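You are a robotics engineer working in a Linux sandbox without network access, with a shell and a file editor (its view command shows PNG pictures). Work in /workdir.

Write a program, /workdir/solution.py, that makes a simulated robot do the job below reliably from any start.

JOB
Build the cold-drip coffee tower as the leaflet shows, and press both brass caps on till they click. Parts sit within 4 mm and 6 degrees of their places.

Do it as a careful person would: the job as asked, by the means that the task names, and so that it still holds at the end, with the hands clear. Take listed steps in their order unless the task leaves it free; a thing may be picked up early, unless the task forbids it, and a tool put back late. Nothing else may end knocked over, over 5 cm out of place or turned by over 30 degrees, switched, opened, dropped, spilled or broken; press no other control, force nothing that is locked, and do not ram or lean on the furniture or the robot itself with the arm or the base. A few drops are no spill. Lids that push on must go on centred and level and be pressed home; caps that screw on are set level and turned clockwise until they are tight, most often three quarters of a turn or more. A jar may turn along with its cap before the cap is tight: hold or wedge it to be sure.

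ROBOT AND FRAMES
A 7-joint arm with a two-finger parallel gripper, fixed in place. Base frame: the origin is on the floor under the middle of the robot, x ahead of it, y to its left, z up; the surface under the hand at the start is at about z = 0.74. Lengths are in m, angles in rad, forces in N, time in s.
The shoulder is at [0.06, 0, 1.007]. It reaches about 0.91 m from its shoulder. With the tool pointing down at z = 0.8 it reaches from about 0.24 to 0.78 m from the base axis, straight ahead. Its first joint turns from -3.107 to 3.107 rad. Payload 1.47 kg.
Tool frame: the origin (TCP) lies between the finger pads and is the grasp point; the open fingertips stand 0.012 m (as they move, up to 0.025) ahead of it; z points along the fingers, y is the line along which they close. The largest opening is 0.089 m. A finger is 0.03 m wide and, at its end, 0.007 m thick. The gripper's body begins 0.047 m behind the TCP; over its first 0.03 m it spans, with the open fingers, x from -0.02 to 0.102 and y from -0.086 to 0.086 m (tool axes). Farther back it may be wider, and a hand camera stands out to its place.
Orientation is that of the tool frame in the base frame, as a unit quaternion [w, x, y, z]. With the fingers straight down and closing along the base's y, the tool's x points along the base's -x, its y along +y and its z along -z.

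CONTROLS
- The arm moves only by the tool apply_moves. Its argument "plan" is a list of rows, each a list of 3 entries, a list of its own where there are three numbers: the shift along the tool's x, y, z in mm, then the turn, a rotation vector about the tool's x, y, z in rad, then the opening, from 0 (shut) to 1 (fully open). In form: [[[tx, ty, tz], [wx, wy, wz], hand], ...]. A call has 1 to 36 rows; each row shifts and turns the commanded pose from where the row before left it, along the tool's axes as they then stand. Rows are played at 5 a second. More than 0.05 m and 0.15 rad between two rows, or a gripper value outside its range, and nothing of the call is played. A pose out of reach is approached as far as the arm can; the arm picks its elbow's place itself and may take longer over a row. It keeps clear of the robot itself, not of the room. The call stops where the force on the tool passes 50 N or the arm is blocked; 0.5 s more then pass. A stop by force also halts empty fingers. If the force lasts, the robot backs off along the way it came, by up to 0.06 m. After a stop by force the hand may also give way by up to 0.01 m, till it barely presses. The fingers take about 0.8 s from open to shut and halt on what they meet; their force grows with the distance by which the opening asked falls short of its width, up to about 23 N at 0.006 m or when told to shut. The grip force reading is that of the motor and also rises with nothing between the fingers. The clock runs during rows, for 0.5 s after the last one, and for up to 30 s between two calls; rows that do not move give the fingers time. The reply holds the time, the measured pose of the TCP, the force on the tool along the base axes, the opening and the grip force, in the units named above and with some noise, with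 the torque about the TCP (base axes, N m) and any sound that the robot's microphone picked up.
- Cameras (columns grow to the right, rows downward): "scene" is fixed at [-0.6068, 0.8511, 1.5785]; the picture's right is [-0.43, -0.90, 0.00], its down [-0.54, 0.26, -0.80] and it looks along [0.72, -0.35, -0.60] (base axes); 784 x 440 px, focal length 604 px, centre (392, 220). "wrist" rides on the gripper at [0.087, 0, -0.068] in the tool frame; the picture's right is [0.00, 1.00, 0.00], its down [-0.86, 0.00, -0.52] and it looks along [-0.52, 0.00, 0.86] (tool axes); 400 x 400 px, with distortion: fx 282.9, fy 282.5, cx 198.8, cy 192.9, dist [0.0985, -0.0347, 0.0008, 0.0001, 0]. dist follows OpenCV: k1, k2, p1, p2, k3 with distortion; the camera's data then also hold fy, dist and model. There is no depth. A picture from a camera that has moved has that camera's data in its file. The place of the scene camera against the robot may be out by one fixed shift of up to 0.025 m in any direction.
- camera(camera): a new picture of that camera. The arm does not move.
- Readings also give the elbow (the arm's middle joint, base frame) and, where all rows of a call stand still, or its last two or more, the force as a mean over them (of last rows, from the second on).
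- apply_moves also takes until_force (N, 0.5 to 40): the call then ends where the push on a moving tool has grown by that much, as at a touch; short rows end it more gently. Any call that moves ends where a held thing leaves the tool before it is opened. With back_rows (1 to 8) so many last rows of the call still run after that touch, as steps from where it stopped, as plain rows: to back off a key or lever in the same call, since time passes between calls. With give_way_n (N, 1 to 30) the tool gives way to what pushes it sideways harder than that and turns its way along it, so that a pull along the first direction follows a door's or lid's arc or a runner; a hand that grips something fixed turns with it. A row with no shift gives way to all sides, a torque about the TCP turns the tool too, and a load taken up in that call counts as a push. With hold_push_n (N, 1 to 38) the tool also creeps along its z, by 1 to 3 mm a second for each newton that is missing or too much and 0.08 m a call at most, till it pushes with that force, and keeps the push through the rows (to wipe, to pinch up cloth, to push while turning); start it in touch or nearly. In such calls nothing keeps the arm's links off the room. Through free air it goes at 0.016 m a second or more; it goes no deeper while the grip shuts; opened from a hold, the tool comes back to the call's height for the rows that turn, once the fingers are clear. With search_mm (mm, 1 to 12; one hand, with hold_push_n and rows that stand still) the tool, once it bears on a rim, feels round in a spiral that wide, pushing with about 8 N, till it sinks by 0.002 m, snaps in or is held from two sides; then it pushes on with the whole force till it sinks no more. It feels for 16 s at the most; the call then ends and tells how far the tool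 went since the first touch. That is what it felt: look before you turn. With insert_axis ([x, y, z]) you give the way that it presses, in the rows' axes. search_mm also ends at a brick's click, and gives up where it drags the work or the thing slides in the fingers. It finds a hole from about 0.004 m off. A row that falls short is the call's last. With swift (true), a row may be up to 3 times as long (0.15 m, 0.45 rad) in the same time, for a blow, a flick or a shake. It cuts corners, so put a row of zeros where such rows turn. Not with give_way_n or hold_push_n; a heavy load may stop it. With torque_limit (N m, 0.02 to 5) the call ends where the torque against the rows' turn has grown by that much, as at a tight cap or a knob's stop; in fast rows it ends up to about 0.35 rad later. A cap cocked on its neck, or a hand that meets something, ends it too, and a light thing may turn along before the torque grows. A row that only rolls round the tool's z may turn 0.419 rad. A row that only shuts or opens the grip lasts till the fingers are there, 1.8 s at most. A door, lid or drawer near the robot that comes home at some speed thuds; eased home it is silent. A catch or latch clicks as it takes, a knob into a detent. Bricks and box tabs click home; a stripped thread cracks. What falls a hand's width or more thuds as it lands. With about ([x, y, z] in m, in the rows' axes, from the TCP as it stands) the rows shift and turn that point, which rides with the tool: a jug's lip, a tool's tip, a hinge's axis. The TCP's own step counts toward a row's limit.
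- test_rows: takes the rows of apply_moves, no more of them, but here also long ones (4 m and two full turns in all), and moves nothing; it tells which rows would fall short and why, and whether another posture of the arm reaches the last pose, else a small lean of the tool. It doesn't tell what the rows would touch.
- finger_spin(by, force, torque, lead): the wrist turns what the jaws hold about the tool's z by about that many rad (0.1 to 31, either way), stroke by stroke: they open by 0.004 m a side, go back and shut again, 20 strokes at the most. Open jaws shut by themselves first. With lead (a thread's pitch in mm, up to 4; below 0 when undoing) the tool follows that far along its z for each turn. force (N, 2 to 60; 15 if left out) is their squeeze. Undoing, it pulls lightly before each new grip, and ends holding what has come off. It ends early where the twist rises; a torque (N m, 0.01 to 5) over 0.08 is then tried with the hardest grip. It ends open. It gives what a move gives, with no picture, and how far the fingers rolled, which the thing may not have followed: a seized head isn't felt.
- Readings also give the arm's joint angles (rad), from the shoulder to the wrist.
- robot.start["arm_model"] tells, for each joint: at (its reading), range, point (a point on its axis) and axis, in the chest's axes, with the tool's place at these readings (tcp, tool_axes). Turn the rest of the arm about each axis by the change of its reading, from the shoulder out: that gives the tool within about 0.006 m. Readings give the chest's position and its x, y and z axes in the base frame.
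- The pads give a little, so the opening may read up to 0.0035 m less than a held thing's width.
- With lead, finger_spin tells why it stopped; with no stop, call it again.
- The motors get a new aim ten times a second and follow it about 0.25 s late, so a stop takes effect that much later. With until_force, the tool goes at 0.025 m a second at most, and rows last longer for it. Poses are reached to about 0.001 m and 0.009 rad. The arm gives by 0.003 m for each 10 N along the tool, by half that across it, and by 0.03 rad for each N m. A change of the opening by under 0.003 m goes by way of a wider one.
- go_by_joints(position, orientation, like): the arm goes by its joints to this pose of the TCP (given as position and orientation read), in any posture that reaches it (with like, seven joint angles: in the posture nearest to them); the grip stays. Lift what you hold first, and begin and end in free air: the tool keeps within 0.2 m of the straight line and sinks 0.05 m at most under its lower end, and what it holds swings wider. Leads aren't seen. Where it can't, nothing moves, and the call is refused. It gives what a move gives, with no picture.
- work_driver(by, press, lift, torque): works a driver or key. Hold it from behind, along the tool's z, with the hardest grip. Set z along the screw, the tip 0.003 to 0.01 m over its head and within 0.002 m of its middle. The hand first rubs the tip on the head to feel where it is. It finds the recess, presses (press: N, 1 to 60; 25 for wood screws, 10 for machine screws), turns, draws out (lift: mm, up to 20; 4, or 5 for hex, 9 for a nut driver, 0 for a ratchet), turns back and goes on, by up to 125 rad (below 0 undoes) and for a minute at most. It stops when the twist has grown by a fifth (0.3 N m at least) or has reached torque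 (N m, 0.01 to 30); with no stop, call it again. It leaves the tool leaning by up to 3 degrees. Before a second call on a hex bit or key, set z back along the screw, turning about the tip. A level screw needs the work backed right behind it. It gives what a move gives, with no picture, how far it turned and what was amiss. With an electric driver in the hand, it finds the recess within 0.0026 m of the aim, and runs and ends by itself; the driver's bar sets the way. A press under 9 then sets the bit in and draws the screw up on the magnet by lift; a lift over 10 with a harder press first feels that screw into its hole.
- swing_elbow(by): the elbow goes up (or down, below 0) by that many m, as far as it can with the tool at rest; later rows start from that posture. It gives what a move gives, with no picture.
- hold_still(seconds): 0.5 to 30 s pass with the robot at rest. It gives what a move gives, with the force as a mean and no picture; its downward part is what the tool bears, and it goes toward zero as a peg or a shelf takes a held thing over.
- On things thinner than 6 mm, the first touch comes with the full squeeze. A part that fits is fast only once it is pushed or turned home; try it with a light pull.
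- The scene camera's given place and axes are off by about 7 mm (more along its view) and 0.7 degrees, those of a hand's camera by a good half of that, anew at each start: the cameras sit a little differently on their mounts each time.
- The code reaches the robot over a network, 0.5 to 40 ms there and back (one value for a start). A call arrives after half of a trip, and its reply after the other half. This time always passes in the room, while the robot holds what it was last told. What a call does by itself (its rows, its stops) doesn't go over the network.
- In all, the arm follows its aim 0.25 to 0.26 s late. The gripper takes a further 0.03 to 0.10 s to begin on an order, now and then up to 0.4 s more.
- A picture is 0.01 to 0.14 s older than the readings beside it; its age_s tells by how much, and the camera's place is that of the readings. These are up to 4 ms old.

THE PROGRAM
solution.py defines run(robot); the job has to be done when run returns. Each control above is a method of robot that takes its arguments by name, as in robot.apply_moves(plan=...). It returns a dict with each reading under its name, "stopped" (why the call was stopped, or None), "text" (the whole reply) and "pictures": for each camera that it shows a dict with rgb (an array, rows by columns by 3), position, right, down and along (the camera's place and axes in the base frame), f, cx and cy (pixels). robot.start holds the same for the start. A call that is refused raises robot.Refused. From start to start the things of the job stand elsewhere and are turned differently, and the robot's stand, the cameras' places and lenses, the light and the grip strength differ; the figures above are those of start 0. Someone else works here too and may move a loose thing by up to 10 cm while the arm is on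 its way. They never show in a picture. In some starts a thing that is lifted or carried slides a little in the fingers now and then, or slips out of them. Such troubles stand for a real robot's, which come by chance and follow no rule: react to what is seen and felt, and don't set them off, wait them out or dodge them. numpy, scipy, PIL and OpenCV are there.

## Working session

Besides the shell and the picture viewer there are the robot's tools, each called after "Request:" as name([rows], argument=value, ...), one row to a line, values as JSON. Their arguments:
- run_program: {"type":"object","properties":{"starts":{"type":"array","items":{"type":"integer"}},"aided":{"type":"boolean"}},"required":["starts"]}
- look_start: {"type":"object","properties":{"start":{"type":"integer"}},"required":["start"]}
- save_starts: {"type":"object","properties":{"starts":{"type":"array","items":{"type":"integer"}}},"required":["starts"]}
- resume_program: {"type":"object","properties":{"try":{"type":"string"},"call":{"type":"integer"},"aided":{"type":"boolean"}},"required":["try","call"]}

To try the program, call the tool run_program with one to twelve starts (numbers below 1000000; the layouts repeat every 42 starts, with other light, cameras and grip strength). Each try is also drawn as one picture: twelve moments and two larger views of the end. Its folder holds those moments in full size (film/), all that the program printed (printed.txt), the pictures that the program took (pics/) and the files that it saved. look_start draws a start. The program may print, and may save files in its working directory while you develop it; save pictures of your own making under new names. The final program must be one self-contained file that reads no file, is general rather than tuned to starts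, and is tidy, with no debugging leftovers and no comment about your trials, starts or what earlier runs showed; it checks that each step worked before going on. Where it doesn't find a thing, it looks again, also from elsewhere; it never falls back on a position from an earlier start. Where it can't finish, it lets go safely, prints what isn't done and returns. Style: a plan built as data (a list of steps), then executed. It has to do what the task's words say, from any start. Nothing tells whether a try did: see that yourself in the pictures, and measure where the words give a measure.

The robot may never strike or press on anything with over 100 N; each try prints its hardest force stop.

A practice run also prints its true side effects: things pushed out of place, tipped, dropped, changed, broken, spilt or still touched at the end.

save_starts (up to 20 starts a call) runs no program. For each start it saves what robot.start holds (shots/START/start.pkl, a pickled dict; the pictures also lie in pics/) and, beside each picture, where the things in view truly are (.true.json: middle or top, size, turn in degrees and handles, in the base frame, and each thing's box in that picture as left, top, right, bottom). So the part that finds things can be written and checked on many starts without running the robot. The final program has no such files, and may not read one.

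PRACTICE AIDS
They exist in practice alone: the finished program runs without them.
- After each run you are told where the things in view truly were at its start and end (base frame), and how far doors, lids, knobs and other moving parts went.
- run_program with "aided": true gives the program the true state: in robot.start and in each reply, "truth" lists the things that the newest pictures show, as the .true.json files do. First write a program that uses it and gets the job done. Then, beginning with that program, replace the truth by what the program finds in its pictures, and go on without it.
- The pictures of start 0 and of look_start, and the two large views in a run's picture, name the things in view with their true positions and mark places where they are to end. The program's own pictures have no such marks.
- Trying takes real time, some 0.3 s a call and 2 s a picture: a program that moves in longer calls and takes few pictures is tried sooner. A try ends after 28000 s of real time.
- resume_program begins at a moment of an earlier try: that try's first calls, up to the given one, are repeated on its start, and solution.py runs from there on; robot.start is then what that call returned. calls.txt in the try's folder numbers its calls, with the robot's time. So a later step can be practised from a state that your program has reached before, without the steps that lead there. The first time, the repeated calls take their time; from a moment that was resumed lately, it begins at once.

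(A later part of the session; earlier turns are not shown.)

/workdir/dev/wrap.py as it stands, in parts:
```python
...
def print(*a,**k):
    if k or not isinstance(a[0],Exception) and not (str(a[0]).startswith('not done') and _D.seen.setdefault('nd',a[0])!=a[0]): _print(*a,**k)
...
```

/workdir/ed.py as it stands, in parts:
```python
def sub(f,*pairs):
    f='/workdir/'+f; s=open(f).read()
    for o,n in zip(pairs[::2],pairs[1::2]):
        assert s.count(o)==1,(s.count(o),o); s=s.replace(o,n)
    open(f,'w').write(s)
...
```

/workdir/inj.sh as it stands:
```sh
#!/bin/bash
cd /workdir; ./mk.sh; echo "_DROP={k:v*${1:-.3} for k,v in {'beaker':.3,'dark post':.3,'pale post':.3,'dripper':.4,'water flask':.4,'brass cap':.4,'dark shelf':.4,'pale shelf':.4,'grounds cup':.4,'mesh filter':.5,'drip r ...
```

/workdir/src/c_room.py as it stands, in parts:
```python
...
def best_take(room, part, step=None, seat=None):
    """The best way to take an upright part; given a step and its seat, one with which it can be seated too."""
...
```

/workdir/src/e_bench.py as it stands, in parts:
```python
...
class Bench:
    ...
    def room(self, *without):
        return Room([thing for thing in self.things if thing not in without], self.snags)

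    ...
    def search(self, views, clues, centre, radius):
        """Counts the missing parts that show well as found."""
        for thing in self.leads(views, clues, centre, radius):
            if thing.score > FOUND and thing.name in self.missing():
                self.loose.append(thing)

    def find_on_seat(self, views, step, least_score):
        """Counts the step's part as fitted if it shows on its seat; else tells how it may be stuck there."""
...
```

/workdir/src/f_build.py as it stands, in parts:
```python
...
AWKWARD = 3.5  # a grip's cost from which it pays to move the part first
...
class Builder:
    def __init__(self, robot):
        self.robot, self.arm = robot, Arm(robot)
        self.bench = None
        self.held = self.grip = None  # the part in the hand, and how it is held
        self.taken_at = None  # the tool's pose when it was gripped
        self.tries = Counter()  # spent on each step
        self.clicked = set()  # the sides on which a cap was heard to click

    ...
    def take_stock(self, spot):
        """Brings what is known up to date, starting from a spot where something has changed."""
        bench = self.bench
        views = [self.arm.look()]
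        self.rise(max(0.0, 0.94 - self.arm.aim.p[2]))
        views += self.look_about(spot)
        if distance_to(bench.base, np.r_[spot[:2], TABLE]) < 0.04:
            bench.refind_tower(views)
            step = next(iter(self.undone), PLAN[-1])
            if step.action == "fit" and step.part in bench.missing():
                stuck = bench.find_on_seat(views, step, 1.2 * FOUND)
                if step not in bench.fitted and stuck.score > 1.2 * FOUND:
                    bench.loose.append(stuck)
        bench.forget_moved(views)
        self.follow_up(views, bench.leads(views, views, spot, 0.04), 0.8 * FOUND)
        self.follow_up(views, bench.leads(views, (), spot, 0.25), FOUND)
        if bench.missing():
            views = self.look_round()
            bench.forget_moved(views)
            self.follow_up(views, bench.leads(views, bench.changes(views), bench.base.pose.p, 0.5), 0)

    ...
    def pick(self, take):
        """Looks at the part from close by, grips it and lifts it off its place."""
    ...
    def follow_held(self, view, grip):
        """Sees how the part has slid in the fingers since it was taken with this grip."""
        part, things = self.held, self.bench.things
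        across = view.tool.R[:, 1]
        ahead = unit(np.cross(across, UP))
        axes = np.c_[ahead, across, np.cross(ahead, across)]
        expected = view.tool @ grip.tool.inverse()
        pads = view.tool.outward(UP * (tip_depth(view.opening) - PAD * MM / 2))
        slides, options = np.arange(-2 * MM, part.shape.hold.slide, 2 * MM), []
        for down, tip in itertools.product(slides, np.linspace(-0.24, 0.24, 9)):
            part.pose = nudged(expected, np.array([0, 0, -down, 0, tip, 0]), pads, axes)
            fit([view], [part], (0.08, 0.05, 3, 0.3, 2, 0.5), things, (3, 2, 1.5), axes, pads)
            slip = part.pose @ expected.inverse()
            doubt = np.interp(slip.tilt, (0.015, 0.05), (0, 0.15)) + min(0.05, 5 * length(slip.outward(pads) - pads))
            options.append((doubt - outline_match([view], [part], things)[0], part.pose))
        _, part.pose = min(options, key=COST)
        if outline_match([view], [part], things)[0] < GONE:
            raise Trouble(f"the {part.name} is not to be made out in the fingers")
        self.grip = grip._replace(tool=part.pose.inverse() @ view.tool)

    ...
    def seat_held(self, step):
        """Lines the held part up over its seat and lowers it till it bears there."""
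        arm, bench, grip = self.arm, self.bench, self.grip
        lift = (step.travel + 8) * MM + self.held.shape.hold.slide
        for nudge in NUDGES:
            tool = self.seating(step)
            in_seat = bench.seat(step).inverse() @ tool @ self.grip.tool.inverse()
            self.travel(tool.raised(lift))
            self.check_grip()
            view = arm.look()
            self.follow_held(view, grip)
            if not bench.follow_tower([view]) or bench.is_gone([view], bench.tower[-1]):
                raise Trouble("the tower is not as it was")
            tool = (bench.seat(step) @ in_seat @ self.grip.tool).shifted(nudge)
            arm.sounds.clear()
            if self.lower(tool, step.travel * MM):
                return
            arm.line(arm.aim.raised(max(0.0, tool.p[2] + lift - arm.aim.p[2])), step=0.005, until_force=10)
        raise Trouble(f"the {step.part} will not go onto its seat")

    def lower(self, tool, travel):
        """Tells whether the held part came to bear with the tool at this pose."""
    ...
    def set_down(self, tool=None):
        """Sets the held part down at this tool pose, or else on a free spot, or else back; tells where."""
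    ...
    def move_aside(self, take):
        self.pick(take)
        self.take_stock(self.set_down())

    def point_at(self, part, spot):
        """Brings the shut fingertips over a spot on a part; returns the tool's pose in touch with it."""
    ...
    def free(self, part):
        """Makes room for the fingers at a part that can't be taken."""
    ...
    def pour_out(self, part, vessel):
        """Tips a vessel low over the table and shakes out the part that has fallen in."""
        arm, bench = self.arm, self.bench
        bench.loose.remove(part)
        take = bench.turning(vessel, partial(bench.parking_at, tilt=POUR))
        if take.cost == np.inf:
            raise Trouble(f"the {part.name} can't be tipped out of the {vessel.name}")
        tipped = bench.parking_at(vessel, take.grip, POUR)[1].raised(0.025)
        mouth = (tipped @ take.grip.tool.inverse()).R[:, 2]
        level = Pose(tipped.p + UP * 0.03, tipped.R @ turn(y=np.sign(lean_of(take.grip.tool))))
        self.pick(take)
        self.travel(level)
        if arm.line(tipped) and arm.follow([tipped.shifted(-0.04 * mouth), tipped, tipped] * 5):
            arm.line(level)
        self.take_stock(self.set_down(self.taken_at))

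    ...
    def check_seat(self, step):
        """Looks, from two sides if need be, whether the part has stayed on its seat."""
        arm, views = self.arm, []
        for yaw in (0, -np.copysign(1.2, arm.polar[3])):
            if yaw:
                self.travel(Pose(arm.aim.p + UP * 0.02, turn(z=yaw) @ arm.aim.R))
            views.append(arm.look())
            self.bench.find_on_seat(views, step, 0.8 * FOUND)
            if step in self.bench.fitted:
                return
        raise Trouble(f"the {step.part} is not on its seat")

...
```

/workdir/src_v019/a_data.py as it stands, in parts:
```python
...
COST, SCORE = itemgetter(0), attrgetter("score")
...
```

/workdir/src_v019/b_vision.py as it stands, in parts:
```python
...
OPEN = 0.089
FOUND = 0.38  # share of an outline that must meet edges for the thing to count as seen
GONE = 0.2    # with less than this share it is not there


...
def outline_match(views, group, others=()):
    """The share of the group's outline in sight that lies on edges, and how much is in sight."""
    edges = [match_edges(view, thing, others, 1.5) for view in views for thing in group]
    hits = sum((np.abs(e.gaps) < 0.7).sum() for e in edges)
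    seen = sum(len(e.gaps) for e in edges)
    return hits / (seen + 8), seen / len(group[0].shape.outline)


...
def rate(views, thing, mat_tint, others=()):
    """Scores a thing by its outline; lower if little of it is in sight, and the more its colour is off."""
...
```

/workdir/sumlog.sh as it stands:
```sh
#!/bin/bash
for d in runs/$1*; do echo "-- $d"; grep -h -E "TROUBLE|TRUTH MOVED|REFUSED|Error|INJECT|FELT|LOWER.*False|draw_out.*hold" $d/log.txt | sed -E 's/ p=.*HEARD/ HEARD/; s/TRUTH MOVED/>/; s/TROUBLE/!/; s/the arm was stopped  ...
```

Request:
run_program(starts=[1012,1028,1029,1030,1031,1032,1033,1034], aided=true)

```text
start 1012: the program ran to its end; ended at 563 s after 325 calls; force stops 0; side effects: none; picture: runs/020_start1012/film.png
truly, at the start (base frame, m): tower base middle [0.283, 0.596, 0.764], turned -151.0 degrees; coffee beaker middle [0.039, 0.56, 0.781], turned 116.0 degrees; dark post middle [0.408, 0.367, 0.809], turned -42.0 degrees; pale post middle [0.475, 0.441, 0.8], turned -42.0 degrees; dark post middle [0.441, 0.404, 0.809], turned -42.0 degrees; pale post middle [0.509, 0.478, 0.8], turned -42.0 degrees; dark shelf middle [0.131, 0.743, 0.759], turned -50.0 degrees; pale shelf middle [0.202, 0.801, 0.759], turned -50.0 degrees; grounds cup middle [0.105, 0.505, 0.769], turned -56.0 degrees; mesh filter middle [0.208, 0.448, 0.756], turned 169.0 degrees; drip ring middle [0.264, 0.367, 0.75], turned -155.0 degrees; brass dripper middle [0.382, 0.479, 0.76], turned -90.0 degrees; water flask middle [0.437, 0.535, 0.779], turned -37.0 degrees; flask lid middle [0.087, 0.652, 0.755], turned -75.0 degrees; brass cap middle [0.289, 0.28, 0.75], turned -107.0 degrees; brass cap middle [0.322, 0.437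, 0.75], turned -166.0 degrees
truly, at the end (base frame, m): tower base middle [0.283, 0.596, 0.764], turned -151.0 degrees; coffee beaker middle [0.283, 0.597, 0.798], turned 104.0 degrees; dark post middle [0.341, 0.628, 0.826], turned 21.0 degrees; pale post middle [0.341, 0.628, 0.916], turned -23.0 degrees; dark post middle [0.226, 0.563, 0.826], turned -23.0 degrees; pale post middle [0.226, 0.564, 0.916], turned -84.0 degrees; dark shelf middle [0.283, 0.597, 0.859], turned -151.0 degrees; pale shelf middle [0.284, 0.596, 0.951], turned -151.0 degrees; grounds cup middle [0.283, 0.598, 0.874], turned -67.0 degrees; drip ring middle [0.284, 0.597, 0.903], turned -146.0 degrees; brass dripper middle [0.284, 0.595, 0.955], turned -32.0 degrees; water flask middle [0.284, 0.594, 0.998], turned 92.0 degrees; flask lid middle [0.284, 0.594, 1.042], turned -85.0 degrees; brass cap middle [0.226, 0.564, 0.966], turned -88.0 degrees; brass cap middle [0.341, 0.628, 0.966], turned -157.0 degrees
t 563.1 pics 81 cpu 70

start 1028: the program ran to its end; ended at 506 s after 295 calls; force stops 0; side effects: none; picture: runs/020_start1028/film.png
truly, at the start (base frame, m): tower base middle [0.338, 0.507, 0.764], turned -46.0 degrees; coffee beaker middle [0.124, 0.532, 0.781], turned -67.0 degrees; dark post middle [0.429, 0.247, 0.809], turned -50.0 degrees; pale post middle [0.505, 0.312, 0.8], turned -50.0 degrees; dark post middle [0.467, 0.28, 0.809], turned -50.0 degrees; pale post middle [0.543, 0.345, 0.8], turned -50.0 degrees; dark shelf middle [0.171, 0.639, 0.759], turned -45.0 degrees; pale shelf middle [0.236, 0.704, 0.759], turned -45.0 degrees; grounds cup middle [0.152, 0.445, 0.769], turned -41.0 degrees; mesh filter middle [0.234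, 0.396, 0.756], turned 23.0 degrees; drip ring middle [0.426, 0.357, 0.75], turned 13.0 degrees; brass dripper middle [0.668, 0.491, 0.758], turned 108.0 degrees; water flask middle [0.486, 0.542, 0.779], turned -100.0 degrees; flask lid middle [0.069, 0.612, 0.755], turned -22.0 degrees; brass cap middle [0.345, 0.262, 0.75], turned -49.0 degrees; brass cap middle [0.316, 0.365, 0.75], turned 159.0 degrees
truly, at the end (base frame, m): tower base middle [0.338, 0.507, 0.764], turned -46.0 degrees; coffee beaker middle [0.338, 0.508, 0.798], turned -83.0 degrees; dark post middle [0.292, 0.555, 0.826], turned -15.0 degrees; pale post middle [0.383, 0.459, 0.916], turned -36.0 degrees; dark post middle [0.383, 0.459, 0.826], turned -26.0 degrees; pale post middle [0.292, 0.555, 0.916], turned -26.0 degrees; dark shelf middle [0.338, 0.506, 0.859], turned -47.0 degrees; pale shelf middle [0.337, 0.506, 0.951], turned -47.0 degrees; grounds cup middle [0.338, 0.506, 0.874], turned -58.0 degrees; mesh filter middle [0.338, 0.507, 0.885], turned -4.0 degrees; drip ring middle [0.338, 0.506, 0.903], turned 27.0 degrees; brass dripper middle [0.338, 0.506, 0.955], turned 171.0 degrees; water flask middle [0.337, 0.506, 0.998], turned -86.0 degrees; flask lid middle [0.338, 0.507, 1.042], turned 2.0 degrees; brass cap middle [0.292, 0.555, 0.966], turned -25.0 degrees; brass cap middle [0.383, 0.459, 0.966], turned -158.0 degrees
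t 505.8 pics 72 cpu 65

start 1029: the program ran to its end; ended at 591 s after 322 calls; force stops 0; side effects: none; picture: runs/020_start1029/film.png
truly, at the start (base frame, m): tower base middle [0.343, 0.576, 0.764], turned -45.0 degrees; coffee beaker middle [0.097, 0.571, 0.781], turned -33.0 degrees; dark post middle [0.462, 0.361, 0.809], turned -51.0 degrees; pale post middle [0.539, 0.424, 0.8], turned -51.0 degrees; dark post middle [0.501, 0.393, 0.809], turned -51.0 degrees; pale post middle [0.578, 0.456, 0.8], turned -51.0 degrees; dark shelf middle [0.175, 0.699, 0.759], turned -45.0 degrees; pale shelf middle [0.24, 0.764, 0.759], turned -45.0 degrees; grounds cup middle [0.284, 0.437, 0.769], turned -44.0 degrees; mesh filter middle [0.212, 0.494, 0.756], turned -74.0 degrees; drip ring middle [0.414, 0.424, 0.75], turned -112.0 degrees; brass dripper middle [0.406, 0.665, 0.76], turned 12.0 degrees; water flask middle [0.387, 0.309, 0.779], turned 16.0 degrees; flask lid middle [0.037, 0.649, 0.755], turned 47.0 degrees; brass cap middle [0.282, 0.345, 0.75], turned 171.0 degrees; brass cap middle [0.471, 0.48, 0.75], turned 26.0 degrees
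truly, at the end (base frame, m): tower base middle [0.343, 0.576, 0.764], turned -45.0 degrees; coffee beaker middle [0.342, 0.577, 0.798], turned -58.0 degrees; dark post middle [0.39, 0.53, 0.826], turned -36.0 degrees; pale post middle [0.296, 0.623, 0.916], turned -26.0 degrees; dark post middle [0.296, 0.623, 0.826], turned -26.0 degrees; pale post middle [0.39, 0.529, 0.916], turned -146.0 degrees; dark shelf middle [0.342, 0.576, 0.859], turned -45.0 degrees; pale shelf middle [0.343, 0.576, 0.951], turned -44.0 degrees; grounds cup middle [0.343, 0.576, 0.874], turned -80.0 degrees; drip ring middle [0.342, 0.576, 0.903], turned -98.0 degrees; brass dripper middle [0.344, 0.576, 0.955], turned -171.0 degrees; water flask middle [0.344, 0.576, 0.998], turned 41.0 degrees; flask lid middle [0.344, 0.577, 1.042], turned 112.0 degrees; brass cap middle [0.296, 0.623, 0.966], turned -163.0 degrees; brass cap middle [0.39, 0.529, 0.966], turned 121.0 degrees
t 591.5 pics 81 cpu 105

start 1030: the program ran to its end; ended at 693 s after 386 calls; force stops 0; side effects: none; picture: runs/020_start1030/film.png
truly, at the start (base frame, m): tower base middle [0.414, 0.435, 0.764], turned -45.0 degrees; coffee beaker middle [0.209, 0.433, 0.781], turned -44.0 degrees; dark post middle [0.565, 0.238, 0.809], turned -50.0 degrees; pale post middle [0.641, 0.303, 0.8], turned -50.0 degrees; dark post middle [0.603, 0.27, 0.809], turned -50.0 degrees; pale post middle [0.679, 0.335, 0.8], turned -50.0 degrees; dark shelf middle [0.22, 0.562, 0.759], turned 133.0 degrees; pale shelf middle [0.402, 0.612, 0.757], turned -49.0 degrees; grounds cup middle [0.416, 0.281, 0.769], turned 146.0 degrees; mesh filter middle [0.314, 0.327, 0.756], turned -109.0 degrees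; drip ring middle [0.451, 0.182, 0.75], turned 100.0 degrees; brass dripper middle [0.518, 0.491, 0.76], turned -2.0 degrees; water flask middle [0.589, 0.387, 0.779], turned -137.0 degrees; flask lid middle [0.099, 0.483, 0.755], turned -72.0 degrees; brass cap middle [0.275, 0.404, 0.75], turned 33.0 degrees; brass cap middle [0.496, 0.296, 0.75], turned -100.0 degrees
truly, at the end (base frame, m): tower base middle [0.414, 0.435, 0.764], turned -45.0 degrees; coffee beaker middle [0.413, 0.435, 0.798], turned -59.0 degrees; pale post middle [0.367, 0.482, 0.916], turned -55.0 degrees; dark post middle [0.367, 0.482, 0.826], turned -24.0 degrees; dark shelf middle [0.414, 0.434, 0.859], turned -45.0 degrees; pale shelf middle [0.414, 0.436, 0.951], turned 135.0 degrees; grounds cup middle [0.414, 0.433, 0.874], turned -179.0 degrees; drip ring middle [0.414, 0.433, 0.903], turned 125.0 degrees; brass dripper middle [0.413, 0.436, 0.955], turned 43.0 degrees; water flask middle [0.413, 0.437, 0.998], turned -31.0 degrees; flask lid middle [0.413, 0.437, 1.042], turned -37.0 degrees; brass cap middle [0.367, 0.482, 0.966], turned -2.0 degrees; brass cap middle [0.46, 0.388, 0.966], turned -25.0 degrees
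t 692.7 pics 92 cpu 109

start 1031: the program ran to its end; ended at 569 s after 314 calls; force stops 0; side effects: none; picture: runs/020_start1031/film.png
truly, at the start (base frame, m): tower base middle [0.343, 0.506, 0.764], turned -45.0 degrees; coffee beaker middle [0.148, 0.566, 0.781], turned -36.0 degrees; dark post middle [0.512, 0.339, 0.809], turned -57.0 degrees; pale post middle [0.596, 0.394, 0.8], turned -57.0 degrees; dark post middle [0.554, 0.366, 0.809], turned -57.0 degrees; pale post middle [0.637, 0.421, 0.8], turned -57.0 degrees; dark shelf middle [0.183, 0.656, 0.759], turned -42.0 degrees; pale shelf middle [0.244, 0.724, 0.759], turned -42.0 degrees; grounds cup middle [0.187, 0.448, 0.769], turned -111.0 degrees; mesh filter middle [0.239, 0.294, 0.756], turned 134.0 degrees; drip ring middle [0.425, 0.576, 0.75], turned -154.0 degrees; brass dripper middle [0.365, 0.244, 0.76], turned -70.0 degrees; water flask middle [0.373, 0.646, 0.779], turned -134.0 degrees; flask lid middle [0.082, 0.613, 0.755], turned 50.0 degrees; brass cap middle [0.3, 0.369, 0.75], turned 69.0 degrees; brass cap middle [0.342, 0.334, 0.75], turned 13.0 degrees
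truly, at the end (base frame, m): tower base middle [0.343, 0.506, 0.764], turned -45.0 degrees; coffee beaker middle [0.343, 0.505, 0.798], turned -51.0 degrees; dark post middle [0.39, 0.459, 0.826], turned -42.0 degrees; pale post middle [0.39, 0.459, 0.916], turned -41.0 degrees; dark shelf middle [0.343, 0.506, 0.859], turned -45.0 degrees; pale shelf middle [0.342, 0.506, 0.951], turned -45.0 degrees; grounds cup middle [0.345, 0.506, 0.874], turned -126.0 degrees; drip ring middle [0.344, 0.506, 0.903], turned -85.0 degrees; brass dripper middle [0.343, 0.506, 0.955], turned -46.0 degrees; water flask middle [0.343, 0.506, 0.998], turned 121.0 degrees; flask lid middle [0.343, 0.506, 1.042], turned 75.0 degrees; brass cap middle [0.39, 0.459, 0.966], turned 114.0 degrees; brass cap middle [0.296, 0.552, 0.966], turned 48.0 degrees
t 568.9 pics 80 cpu 100

start 1032: the program ran to its end; ended at 532 s after 314 calls; force stops 0; side effects: none; picture: runs/020_start1032/film.png
truly, at the start (base frame, m): tower base middle [0.304, 0.521, 0.764], turned 59.0 degrees; coffee beaker middle [0.081, 0.498, 0.781], turned -44.0 degrees; dark post middle [0.477, 0.364, 0.809], turned -55.0 degrees; pale post middle [0.559, 0.422, 0.8], turned -55.0 degrees; dark post middle [0.518, 0.393, 0.809], turned -55.0 degrees; pale post middle [0.6, 0.451, 0.8], turned -55.0 degrees; dark shelf middle [0.122, 0.625, 0.759], turned -49.0 degrees; pale shelf middle [0.154, 0.701, 0.759], turned -48.0 degrees; grounds cup middle [0.17, 0.409, 0.769], turned 124.0 degrees; mesh filter middle [0.429, 0.311, 0.756], turned -45.0 degrees; drip ring middle [0.272, 0.3, 0.75], turned -139.0 degrees; brass dripper middle [0.374, 0.361, 0.76], turned -172.0 degrees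; water flask middle [0.462, 0.476, 0.779], turned -8.0 degrees; brass cap middle [0.217, 0.267, 0.75], turned -177.0 degrees; brass cap middle [0.29, 0.209, 0.75], turned -161.0 degrees; shelf rest middle [0.119, 0.67, 0.747], turned -48.0 degrees
truly, at the end (base frame, m): tower base middle [0.304, 0.521, 0.764], turned 59.0 degrees; coffee beaker middle [0.305, 0.522, 0.798], turned -65.0 degrees; dark post middle [0.27, 0.465, 0.826], turned -26.0 degrees; pale post middle [0.338, 0.578, 0.916], turned -26.0 degrees; pale post middle [0.27, 0.465, 0.916], turned -166.0 degrees; dark shelf middle [0.304, 0.522, 0.859], turned -121.0 degrees; pale shelf middle [0.303, 0.523, 0.951], turned 59.0 degrees; grounds cup middle [0.304, 0.521, 0.874], turned 113.0 degrees; drip ring middle [0.304, 0.522, 0.903], turned -130.0 degrees; brass dripper middle [0.303, 0.523, 0.955], turned -144.0 degrees; water flask middle [0.304, 0.523, 0.998], turned 91.0 degrees; flask lid middle [0.303, 0.522, 1.042], turned -40.0 degrees; brass cap middle [0.338, 0.578, 0.966], turned -168.0 degrees
t 531.8 pics 80 cpu 65

start 1033: the program ran to its end; ended at 576 s after 319 calls; force stops 0; side effects: none; picture: runs/020_start1033/film.png
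truly, at the start (base frame, m): tower base middle [0.292, 0.533, 0.764], turned -40.0 degrees; coffee beaker middle [0.388, 0.627, 0.781], turned 151.0 degrees; dark post middle [0.465, 0.313, 0.809], turned -45.0 degrees; pale post middle [0.536, 0.383, 0.8], turned -45.0 degrees; dark post middle [0.501, 0.348, 0.809], turned -45.0 degrees; pale post middle [0.572, 0.418, 0.8], turned -45.0 degrees; dark shelf middle [0.172, 0.702, 0.759], turned -46.0 degrees; pale shelf middle [0.238, 0.765, 0.759], turned -46.0 degrees; grounds cup middle [0.104, 0.568, 0.769], turned -104.0 degrees; mesh filter middle [0.165, 0.477, 0.756], turned -91.0 degrees; drip ring middle [0.328, 0.351, 0.75], turned 125.0 degrees; brass dripper middle [0.464, 0.427, 0.76], turned -19.0 degrees; water flask middle [0.473, 0.567, 0.779], turned 135.0 degrees; flask lid middle [0.004, 0.626, 0.755], turned 126.0 degrees; brass cap middle [0.182, 0.398, 0.75], turned 66.0 degrees; brass cap middle [0.433, 0.265, 0.75], turned 35.0 degrees
truly, at the end (base frame, m): tower base middle [0.292, 0.533, 0.764], turned -40.0 degrees; coffee beaker middle [0.292, 0.534, 0.798], turned 111.0 degrees; dark post middle [0.342, 0.491, 0.826], turned -25.0 degrees; pale post middle [0.241, 0.575, 0.916], turned -34.0 degrees; dark post middle [0.241, 0.575, 0.826], turned -14.0 degrees; pale post middle [0.342, 0.491, 0.916], turned -106.0 degrees; dark shelf middle [0.292, 0.534, 0.859], turned -40.0 degrees; pale shelf middle [0.291, 0.533, 0.951], turned -40.0 degrees; grounds cup middle [0.292, 0.535, 0.874], turned -123.0 degrees; drip ring middle [0.292, 0.535, 0.903], turned 146.0 degrees; brass dripper middle [0.291, 0.533, 0.955], turned 0.0 degrees; water flask middle [0.291, 0.533, 0.998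], turned 46.0 degrees; flask lid middle [0.29, 0.533, 1.042], turned -164.0 degrees; brass cap middle [0.342, 0.491, 0.966], turned 50.0 degrees; brass cap middle [0.241, 0.575, 0.966], turned 65.0 degrees
t 576.2 pics 81 cpu 90

start 1034: the program ran to its end; ended at 578 s after 325 calls; force stops 0; side effects: none; picture: runs/020_start1034/film.png
truly, at the start (base frame, m): tower base middle [0.447, 0.47, 0.764], turned 51.0 degrees; coffee beaker middle [0.205, 0.39, 0.781], turned 2.0 degrees; dark post middle [0.53, 0.25, 0.809], turned -33.0 degrees; pale post middle [0.585, 0.334, 0.8], turned -33.0 degrees; dark post middle [0.558, 0.292, 0.809], turned -33.0 degrees; pale post middle [0.613, 0.375, 0.8], turned -33.0 degrees; dark shelf middle [0.292, 0.599, 0.759], turned -64.0 degrees; pale shelf middle [0.374, 0.64, 0.759], turned -64.0 degrees; grounds cup middle [0.31, 0.345, 0.769], turned 144.0 degrees; mesh filter middle [0.32, 0.206, 0.756], turned 62.0 degrees; drip ring middle [0.38, 0.279, 0.75], turned -24.0 degrees; brass dripper middle [0.494, 0.182, 0.76], turned -54.0 degrees; water flask middle [0.537, 0.403, 0.779], turned -132.0 degrees; flask lid middle [0.147, 0.487, 0.755], turned -111.0 degrees; brass cap middle [0.398, 0.18, 0.75], turned -2.0 degrees; brass cap middle [0.445, 0.128, 0.75], turned 81.0 degrees
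truly, at the end (base frame, m): tower base middle [0.447, 0.47, 0.764], turned 51.0 degrees; coffee beaker middle [0.448, 0.471, 0.798], turned -17.0 degrees; dark post middle [0.406, 0.419, 0.826], turned -22.0 degrees; pale post middle [0.489, 0.522, 0.916], turned -33.0 degrees; dark post middle [0.489, 0.522, 0.826], turned 32.0 degrees; pale post middle [0.406, 0.419, 0.916], turned -113.0 degrees; dark shelf middle [0.448, 0.471, 0.859], turned 51.0 degrees; pale shelf middle [0.447, 0.472, 0.951], turned 51.0 degrees; grounds cup middle [0.447, 0.471, 0.874], turned 105.0 degrees; drip ring middle [0.447, 0.47, 0.903], turned -13.0 degrees; brass dripper middle [0.446, 0.472, 0.955], turned -43.0 degrees; water flask middle [0.447, 0.472, 0.998], turned -31.0 degrees; flask lid middle [0.447, 0.473, 1.042], turned -106.0 degrees; brass cap middle [0.489, 0.522, 0.966], turned 19.0 degrees; brass cap middle [0.406, 0.419, 0.966], turned 101.0 degrees
t 577.5 pics 82 cpu 86
```

```bash
cd /workdir; ./sumlog.sh 020 14; grep -h LEAD runs/020*/log.txt | cut -c1-150 | head -40
```

```text
-- runs/020_start1012
-- runs/020_start1028
-- runs/020_start1029
-- runs/020_start1030
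387 LOWER pale shelf False [ 1 0.4 14.5]
395 LOWER pale shelf False [ 0.8  0.2 26.8]
403 LOWER pale shelf False [ 0.5  0.6 27.1]
411 LOWER pale shelf False [-0.4  0 24.6]
422 LOWER pale shelf False [-0.3  0.4 13.9]
433 LOWER pale shelf False [ 1.9  1.1 10.5]
444 LOWER pale shelf False [0.5 1 9.6]
446 ! the pale shelf will not go onto its seat
-- runs/020_start1031
280 ! the pale post is not where it was
-- runs/020_start1032
160 #85 > pale shelf to [150 699 759] tilt 0
332 ! the pale shelf is not where it was
-- runs/020_start1033
224 #118 > mesh filter to [119 499 756] tilt 0
227 ! the mesh filter is not where it was
-- runs/020_start1034
359 LOWER pale shelf False [-0.2  0.6  6.1]
496 #288 > flask lid to [200 568 755] tilt 0
499 ! the flask lid is not where it was
 117.8     LEAD r=0.04 c=4 pale shelf s=0.97 at [342.6 309.4 747.1] tilt 0.2 dT=[-0.4 -0.6  0.1] tiltT=0
 128.3     LEAD r=0.04 c=3 pale shelf s=0.93 at [342.5 309.4 747.4] tilt 0.2 dT=[-0.5 -0.6  0.4] tiltT=0
 109.9     LEAD r=0.04 c=4 dripper s=0.88 at [343.3 382.1 759.1] tilt 0.6 dT=[-0.7  0.1 -0.9] tiltT=0
 126.2     LEAD r=0.04 c=3 dripper s=0.84 at [343.6 382.2 759.4] tilt 0.3 dT=[-0.4  0.2 -0.6] tiltT=0
 478.9     LEAD r=0.04 c=4 pale shelf s=0.95 at [185.1 448.6 747.6] tilt 0.3 dT=[0.1 0.6 0.6] tiltT=0
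 491.1     LEAD r=0.04 c=3 pale shelf s=0.94 at [185.1 448.5 747.4] tilt 0.1 dT=[0.1 0.5 0.4] tiltT=0
 294.7     LEAD r=0.04 c=4 pale post s=0.11 at [628.8 377.7 801. ] tilt 32.0 dT=[ 33.8 -16.3   1. ] tiltT=0
 294.7     LEAD r=0.25 c=0 pale post s=0.68 at [637.  421.1 800. ] tilt 0.3 dT=[-0.   0.1  0. ] tiltT=0
 313.7     LEAD r=0.04 c=3 pale post s=0.67 at [637.  421.3 800. ] tilt 0.3 dT=[-0.   0.3  0. ] tiltT=0
 347.4     LEAD r=0.04 c=4 pale shelf s=0.97 at [149.8 698.9 759.1] tilt 0.3 dT=[-0.2 -0.1  0.1] tiltT=0
 347.4     LEAD r=0.04 c=4 pale shelf s=0.40 at [180.3 664.1 758.6] tilt 0.6 dT=[ 30.3 -34.9  -0.4] tiltT=0
 359.6     LEAD r=0.04 c=3 pale shelf s=0.95 at [150.  698.9 759.4] tilt 0.5 dT=[ 0.  -0.1  0.4] tiltT=0
 245.1     LEAD r=0.04 c=4 mesh filter s=0.44 at [122.7 498.1 756.4] tilt 0.0 dT=[ 3.7 -0.9  0.4] tiltT=0
 265.9     LEAD r=0.04 c=3 mesh filter s=0.76 at [118.6 498.8 756.4] tilt 0.0 dT=[-0.4 -0.2  0.4] tiltT=0
 516.4     LEAD r=0.04 c=4 flask lid s=0.15 at [163.8 529.6 770.4] tilt 90.0 dT=[-36.2 -38.4  15.4] tiltT=0
 516.4     LEAD r=0.04 c=4 flask lid s=0.12 at [109.4 444.  770.4] tilt 90.0 dT=[ -90.6 -124.    15.4] tiltT=0
 516.4     LEAD r=0.25 c=0 flask lid s=0.78 at [199.7 568.5 755.2] tilt 1.5 dT=[-0.3  0.5  0.2] tiltT=0
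 516.4     LEAD r=0.25 c=0 flask lid s=0.22 at [-28.9 662.2 755.3] tilt 0.9 dT=[-228.9   94.2    0.3] tiltT=0
 536.3     LEAD r=0.04 c=3 flask lid s=0.83 at [200.4 567.9 756.2] tilt 0.5 dT=[ 0.4 -0.1  1.2] tiltT=0
```

```bash
cd /workdir; grep -E "SEATED pale post" runs/020_start1030/log.txt | cut -c1-170; grep -A62 -m1 "== fit pale shelf" runs/020_start1030/log.txt | grep -v "n=2 p" | sed -E "s/<fit<attempt//; s/<seat_held<fit//; s/\{'until_force': /{/" | cut -c1-175;  grep -B4 "pale post is not" runs/020_start1031/log.txt | cut -c1-170
```

```text
 322.0     SEATED pale post s=0.77 at [366.6 481.2 916.4] tilt 0.0 dT=[-0.4  0.2  0.4] tiltT=0 off [-0.4  0.   0. ]
 358.7     SEATED pale post s=0.70 at [459.5 387.7 916.4] tilt 0.0 dT=[-0.5 -0.3  0.4] tiltT=0 off [-0.3 -0.2  0. ]
 358.7 == fit pale shelf 0
 358.7     TAKE pale shelf cost 9.4/6.0 [40.3 -2.2 20.5] [11.9 11.5] lean -0.21 w 68 spare 13 yaw -1.9
 367.1 #187 go_over<travel<pick n=22 p=[431.9 583.  827.9] err=[ 1.4 -0.6  1.1] 0.3d F=[ 0.   0.2 -0.4] w=88.7/89    
 367.1 #188 look pick
 367.1     fit sight pale shelf moved [ 0.3  0.  -0. ] [-0.6 -0.  -0.2] s=0.84/1.00 tilt 20.3 dT=[-0.2 -0.1  0.7] tiltT=20
 371.4 #190 pick n=12 p=[431.6 583.4 776.1] err=[ 1.  -0.2  0. ] 0.2d F=[ 0.1 -0.7 -0.2] w=68.2/68 {4}   
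 371.4 #191 look pick
 371.4     fit sight pale shelf moved [ 0.3 -0.3 -0. ] [-0.4  0.2 -0. ] s=0.76/1.98 tilt 20.7 dT=[ 0.  -0.4  0.7] tiltT=20
 375.2 #194 pick n=4 p=[430.4 584.4 807.4] err=[0.1 0.8 0.2] 0.2d F=[-0.4  0.2 -0.5] w=57.3/0    
 379.4 #195 go_over<travel<seat_held n=15 p=[ 438.4  404.1 1008.5] err=[-1.2 -0.6  0.1] 0.2d F=[ 0.3  0.1 -1.2] w=56.6/0    
 379.4 #196 look seat_held
 379.4     HELD pale shelf moved [-0.4  0.2 -2. ] [-0.  -0.6 -0.3] s=0.33/0.84 tilt 0.5 dT=[-0.8 -2.5  4.5] tiltT=5
 379.4     fit follow_tower base moved [-0.1  0.5 -0. ] [-0.   0.   0.1] s=0.78/1.94 tilt 0.0 dT=[-1.   0.   0.4] tiltT=0
 381.6 #197 lower n=3 p=[439.9 406.  993.5] err=[ 0.3  0.4 -0.3] 0.2d F=[ 0.4 -0.4 -0.4] w=56.6/0 {5}   
 383.7 #199 lower n=3 p=[439.6 404.8 986.9] err=[ 0.1 -0.6  0.4] 0.5d F=[ 0.  -0.1  1.8] w=56.6/0 {5}   
 385.9 #200 lower n=17 p=[440.3 405.4 979.4] err=[ 0.7 -0.7 26. ] 0.6d F=[-0.1  0.4  1.2] w=56.6/0 {5} stopped in row 8: TOUCH  
 387.6 #201 lower n=13 p=[440.6 406.  978.3] err=[ 0.3  0.6 24.5] 0.4d F=[-0.2  0.  -0.5] w=56.6/0 {8} stopped in row 6: TOUCH  
 387.6     LOWER pale shelf False [ 1.   0.4 14.5]
 389.3 #202 seat_held n=6 p=[ 440.5  405.8 1006.6] err=[ 0.9  0.3 -0.2] 0.5d F=[ 0.1 -0.2 -0.5] w=56.6/0 {10}   
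 390.5 #203 go_over<travel<seat_held n=3 p=[ 440.9  405.1 1007.5] err=[ 1.3 -0.5  0.7] 0.3d F=[-0.1  0.5 -0.4] w=56.6/0    
 390.5 #204 look seat_held
 390.5     HELD pale shelf moved [-1.8  0.4 -8. ] [ -0.1 -10.2  -0.6] s=0.35/0.59 tilt 9.1 dT=[-0.6 -3.1  4.9] tiltT=10
 390.5     fit follow_tower base moved [0.6 0.3 0. ] [-0.   0.  -0.1] s=0.79/1.67 tilt 0.0 dT=[-0.4  0.4  0.4] tiltT=0
 392.7 #205 lower n=3 p=[438.8 407.3 995.1] err=[ 0.4 -0.2  0.9] 0.4d F=[-0.5  0.   0.7] w=56.6/0 {5}   
 395.9 #208 lower n=19 p=[439.2 407.7 991. ] err=[ 1.6 -0.7 40.3] 0.6d F=[ 0.3 -0.9  0.8] w=56.4/0 {5} stopped in row 4: TOUCH  
 395.9     LOWER pale shelf False [ 0.8  0.2 26.8]
 397.3 #209 seat_held n=4 p=[ 438.8  408.4 1006.4] err=[ 0.3 -0.1 -0.8] 0.6d F=[ 0.5 -0.7 -0.2] w=56.4/0 {10}   
 398.4 #210 go_over<travel<seat_held n=3 p=[ 438.2  407.7 1006. ] err=[-0.2  0.2 -1.2] 0.2d F=[ 0.2  0.2 -0.5] w=56.4/0    
 398.4 #211 look seat_held
 398.4     HELD pale shelf moved [ -1.8   0.2 -10.6] [  0.  -13.6  -0.3] s=0.40/0.57 tilt 3.3 dT=[-1.1 -2.2  5.7] tiltT=9
 398.4     fit follow_tower base moved [-0.5 -0.3  0. ] [-0.   0.   0.1] s=0.77/1.19 tilt 0.0 dT=[-0.9  0.1  0.4] tiltT=0
 400.4 #212 lower n=3 p=[439.5 408.1 993. ] err=[ 0.7 -0.1 -0.9] 0.7d F=[-0.1 -0.7  2.3] w=56.4/0 {5}   
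 403.7 #215 lower n=19 p=[439.3 408.8 991. ] err=[ 1.   0.4 39.7] 0.2d F=[0.6 0.3 1.6] w=56.4/0 {5} stopped in row 4: TOUCH  
 403.7     LOWER pale shelf False [ 0.5  0.6 27.1]
 405.0 #216 seat_held n=4 p=[ 438.6  407.7 1007. ] err=[ 0.1 -0.9  0.1] 0.3d F=[ 0.6  0.6 -0.3] w=56.4/0 {10}   
 406.2 #217 go_over<travel<seat_held n=3 p=[ 437.2  407.7 1007.3] err=[-0.1 -0.5  0.4] 0.4d F=[ 0.2  0.  -0.1] w=56.4/0    
 406.2 #218 look seat_held
 406.2     HELD pale shelf moved [-1.8 -0.3 -9.2] [  0.1 -14.4   0.5] s=0.40/0.57 tilt 0.6 dT=[-0.6 -0.9  2.4] tiltT=11
 406.2     fit follow_tower base moved [-0.1  0.   0. ] [-0.   0.   0.1] s=0.82/1.11 tilt 0.0 dT=[-1.   0.1  0.4] tiltT=0
 408.3 #219 lower n=3 p=[436.9 409.6 995.4] err=[-0.3  0.  -0.3] 0.2d F=[ 0.5 -0.1  0.2] w=56.4/0 {5}   
 411.6 #222 lower n=18 p=[436.8 409.6 990.3] err=[-0.2 -0.2 35. ] 0.4d F=[-0.9 -0.3  1.3] w=56.4/0 {5} stopped in row 4: TOUCH  
 411.6     LOWER pale shelf False [-0.4  0.  24.6]
 412.9 #223 seat_held n=4 p=[ 435.9  410.6 1008.5] err=[-0.6  0.2 -0.2] 0.3d F=[ 0.7  0.  -0.1] w=56.4/0 {10}   
 414.1 #224 go_over<travel<seat_held n=3 p=[ 436.6  408.4 1009.2] err=[-0.1  0.3  0.5] 0.5d F=[-0.1 -0.3 -0.5] w=56.4/0    
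 414.1 #225 look seat_held
 414.1     HELD pale shelf moved [-1.8  0.1 -4.9] [  0.  -11.5  -0.1] s=0.38/0.63 tilt 2.8 dT=[-0.2 -1.2 -2.2] tiltT=10
 414.1     fit follow_tower base moved [-0.1 -0.1  0. ] [-0.   0.   0.1] s=0.81/1.04 tilt 0.0 dT=[-1.1  0.1  0.4] tiltT=0
 416.1 #226 lower n=3 p=[436.3 407.7 997.3] err=[ 0.5 -0.2 -0.7] 0.5d F=[ 0.3 -1.  -0.7] w=56.4/0 {5}   
 418.2 #228 lower n=3 p=[436.7 407.5 992. ] err=[1.3 0.  0.4] 0.5d F=[-0.1  0.  -0.2] w=56.4/0 {5}   
 420.4 #229 lower n=17 p=[435.1 408.  982.1] err=[ 0.6  0.1 24.5] 0.5d F=[ 0.2 -0.2  1.1] w=56.0/0 {5} stopped in row 9: TOUCH  
 422.2 #230 lower n=13 p=[435.5 408.3 981.9] err=[ 0.4  0.3 23.9] 0.4d F=[ 0.4 -0.6 -0.2] w=56.0/0 {8} stopped in row 6: TOUCH  
 422.2     LOWER pale shelf False [-0.3  0.4 13.9]
 280.3 #151 go_over<travel<pick n=10 p=[595.1 393.4 896.7] err=[-0.5 -0.3  0.3] 0.2d F=[0.1 0.1 0.1] w=88.9/89    
 280.3 #152 look pick<fit<attempt
 280.3     fit sight pale post moved [-1.2 -0.8 -0. ] [ 0.3 -0.1 -0. ] s=0.74/0.86 tilt 0.3 dT=[-0.3 -1.   0.4] tiltT=0
 280.3     fit sight pale post moved [-1.3 -1.  -0. ] [ 0. -0. -0.] s=0.55/0.68 tilt 180.0 dT=[-0.4 -1.2  0.4] tiltT=0
 280.3 TROUBLE the pale post is not where it was
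```

```bash
cd /workdir; python - <<'E'
import re,glob,collections,numpy as np
D=collections.defaultdict(list); big=[]
for f in sorted(glob.glob('runs/01[579]*/log.txt')+glob.glob('runs/020*/log.txt')):
    take=None
    for l in open(f):
        if 'TAKE' in l: take=re.search(r'cost (\S+)',l).group(1)
        m=re.search(r'HELD (.*) moved \[(.*?)\] \[(.*?)\] s=([\d.]+)/([\d.]+).*?(tiltT=\d+)?$',l)
        if m:
            mv=np.array(m[2].split(),float); r=np.array(m[3].split(),float); D[m[1]].append(float(m[4]))
            if np.linalg.norm(mv)>3 or np.abs(r).max()>2 or float(m[4])<.45 or float(take.split('/')[1])>3.3: big.append((f[5:18],m[1],take,mv.round(1).tolist(),r.round().tolist(),m[4],m[6]))
for k,v in D.items(): print(k,np.percentile(v,[0,10,50,100]).round(2))
last=None
for b in big:
    if b[:2]!=last: print(*b)
    last=b[:2]
E
```

```text
beaker [0.5  0.61 0.71 0.81]
dark post [0.5  0.61 0.76 0.91]
dark shelf [0.8  0.88 0.92 0.95]
grounds cup [0.6  0.7  0.74 0.83]
mesh filter [0.49 0.57 0.67 0.75]
drip ring [0.75 0.79 0.82 0.91]
pale post [0.73 0.77 0.84 0.91]
pale shelf [0.33 0.35 0.9  0.95]
brass cap [0.36 0.56 0.69 0.8 ]
dripper [0.69 0.74 0.81 0.88]
water flask [0.75 0.77 0.8  0.88]
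flask lid [0.58 0.66 0.7  0.82]
017_start1012 brass cap 0.4/0.0 [-0.6, -0.0, -0.4] [0.0, -4.0, 0.0] 0.53 tiltT=176
017_start1013 dark post 0.3/0.0 [-4.2, 0.1, 8.7] [-0.0, -3.0, -0.0] 0.61 tiltT=0
017_start1015 dark post 0.2/0.0 [-5.1, -0.3, 10.2] [0.0, -4.0, 0.0] 0.56 tiltT=0
019_start1012 beaker 0.2/0.0 [-0.2, -0.0, 6.4] [0.0, -0.0, -0.0] 0.62 tiltT=0
019_start1012 brass cap 3.7/3.4 [-0.1, 0.0, 1.9] [0.0, 1.0, 0.0] 0.38 tiltT=93
019_start1016 mesh filter 1.8/0.0 [-0.1, 0.1, 7.0] [-0.0, -0.0, -0.0] 0.75 tiltT=0
019_start1016 brass cap 0.3/0.0 [1.0, 0.0, -0.2] [0.0, 7.0, -0.0] 0.73 tiltT=6
019_start1023 mesh filter 1.4/0.8 [-1.3, -0.0, 2.9] [0.0, -1.0, 0.0] 0.66 tiltT=0
019_start1025 pale shelf 1.8/0.9 [-0.9, 0.1, 2.4] [-0.0, -3.0, -0.0] 0.92 tiltT=3
019_start1027 pale post 0.2/0.0 [-1.5, -0.4, 14.9] [0.0, -1.0, 0.0] 0.83 tiltT=1
020_start1029 beaker 0.2/0.0 [-0.4, -0.1, 4.1] [0.0, -0.0, 0.0] 0.73 tiltT=0
020_start1029 dark post 0.2/0.0 [-0.6, -0.5, 4.1] [0.0, -0.0, 0.0] 0.79 tiltT=1
020_start1029 grounds cup 0.2/0.0 [-0.8, 0.0, 5.7] [-0.0, -1.0, 0.0] 0.83 tiltT=1
020_start1029 pale shelf 8.6/4.8 [0.0, 0.3, -0.3] [-0.0, -0.0, 1.0] 0.42 tiltT=1
020_start1030 pale shelf 9.4/6.0 [-0.4, 0.2, -2.0] [-0.0, -1.0, -0.0] 0.33 tiltT=5
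020_start1033 pale shelf 6.7/4.0 [0.2, 0.2, -0.1] [-0.0, -0.0, 0.0] 0.88 tiltT=0
020_start1034 dark post 0.3/0.0 [0.2, -0.2, 9.7] [0.0, 0.0, -0.0] 0.75 tiltT=1
020_start1034 pale shelf 1.8/0.9 [1.1, 0.1, 5.9] [-0.0, -0.0, 0.0] 0.94 tiltT=1
```

```bash
cd /workdir; python - <<'E'
from ed import *
sub('src/f_build.py','''        if take.cost == np.inf:
            take = min((best_take(bench.room(part), part) for part in parts), key=COST)
        if take.cost == np.inf:
            return self.free(parts[0])
''','''        if take.cost == np.inf or take.grip.cost > AWKWARD and step.part not in self.moved:
            take = min((best_take(bench.room(part), part) for part in parts), key=COST)
            return self.move_aside(take) if take.cost < np.inf else self.free(parts[0])
''','''        self.pick(take)
        self.take_stock(self.set_down())
''','''        self.pick(take)
        self.moved.add(take.part.name)
        self.take_stock(self.set_down())
''','''        self.tries = Counter()  # spent on each step
''','''        self.moved = set()  # the kinds of parts that were set down on a free spot
        self.tries = Counter()  # spent on each step
''','''        if outline_match([view], [part], things)[0] < GONE:
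''','''        if rate([view], part, None, things).score < GONE:
''','''step=0.005, until_force=10)
''','''step=0.005, until_force=10)
            if self.held.score < SURE:
                break
''','''bench.find_on_seat(views, step, 1.2 * FOUND)''','''bench.find_on_seat(views, step, SURE)''','''stuck.score > 1.2 * FOUND''','''stuck.score > SURE''',
'''spot, 0.04), 0.8 * FOUND)''','''spot, 0.04), LIKELY)''','''step, 0.8 * FOUND)''','''step, LIKELY)''')
sub('src/b_vision.py','''FOUND = 0.38  # share of an outline that must meet edges for the thing to count as seen
GONE = 0.2    # with less than this share it is not there
''','''GONE, LIKELY, FOUND, SURE = 0.2, 0.3, 0.38, 0.45  # grades for the share of a thing's outline that meets edges
''')
E
./inj.sh .35
```

```text
2050 solution.py
```

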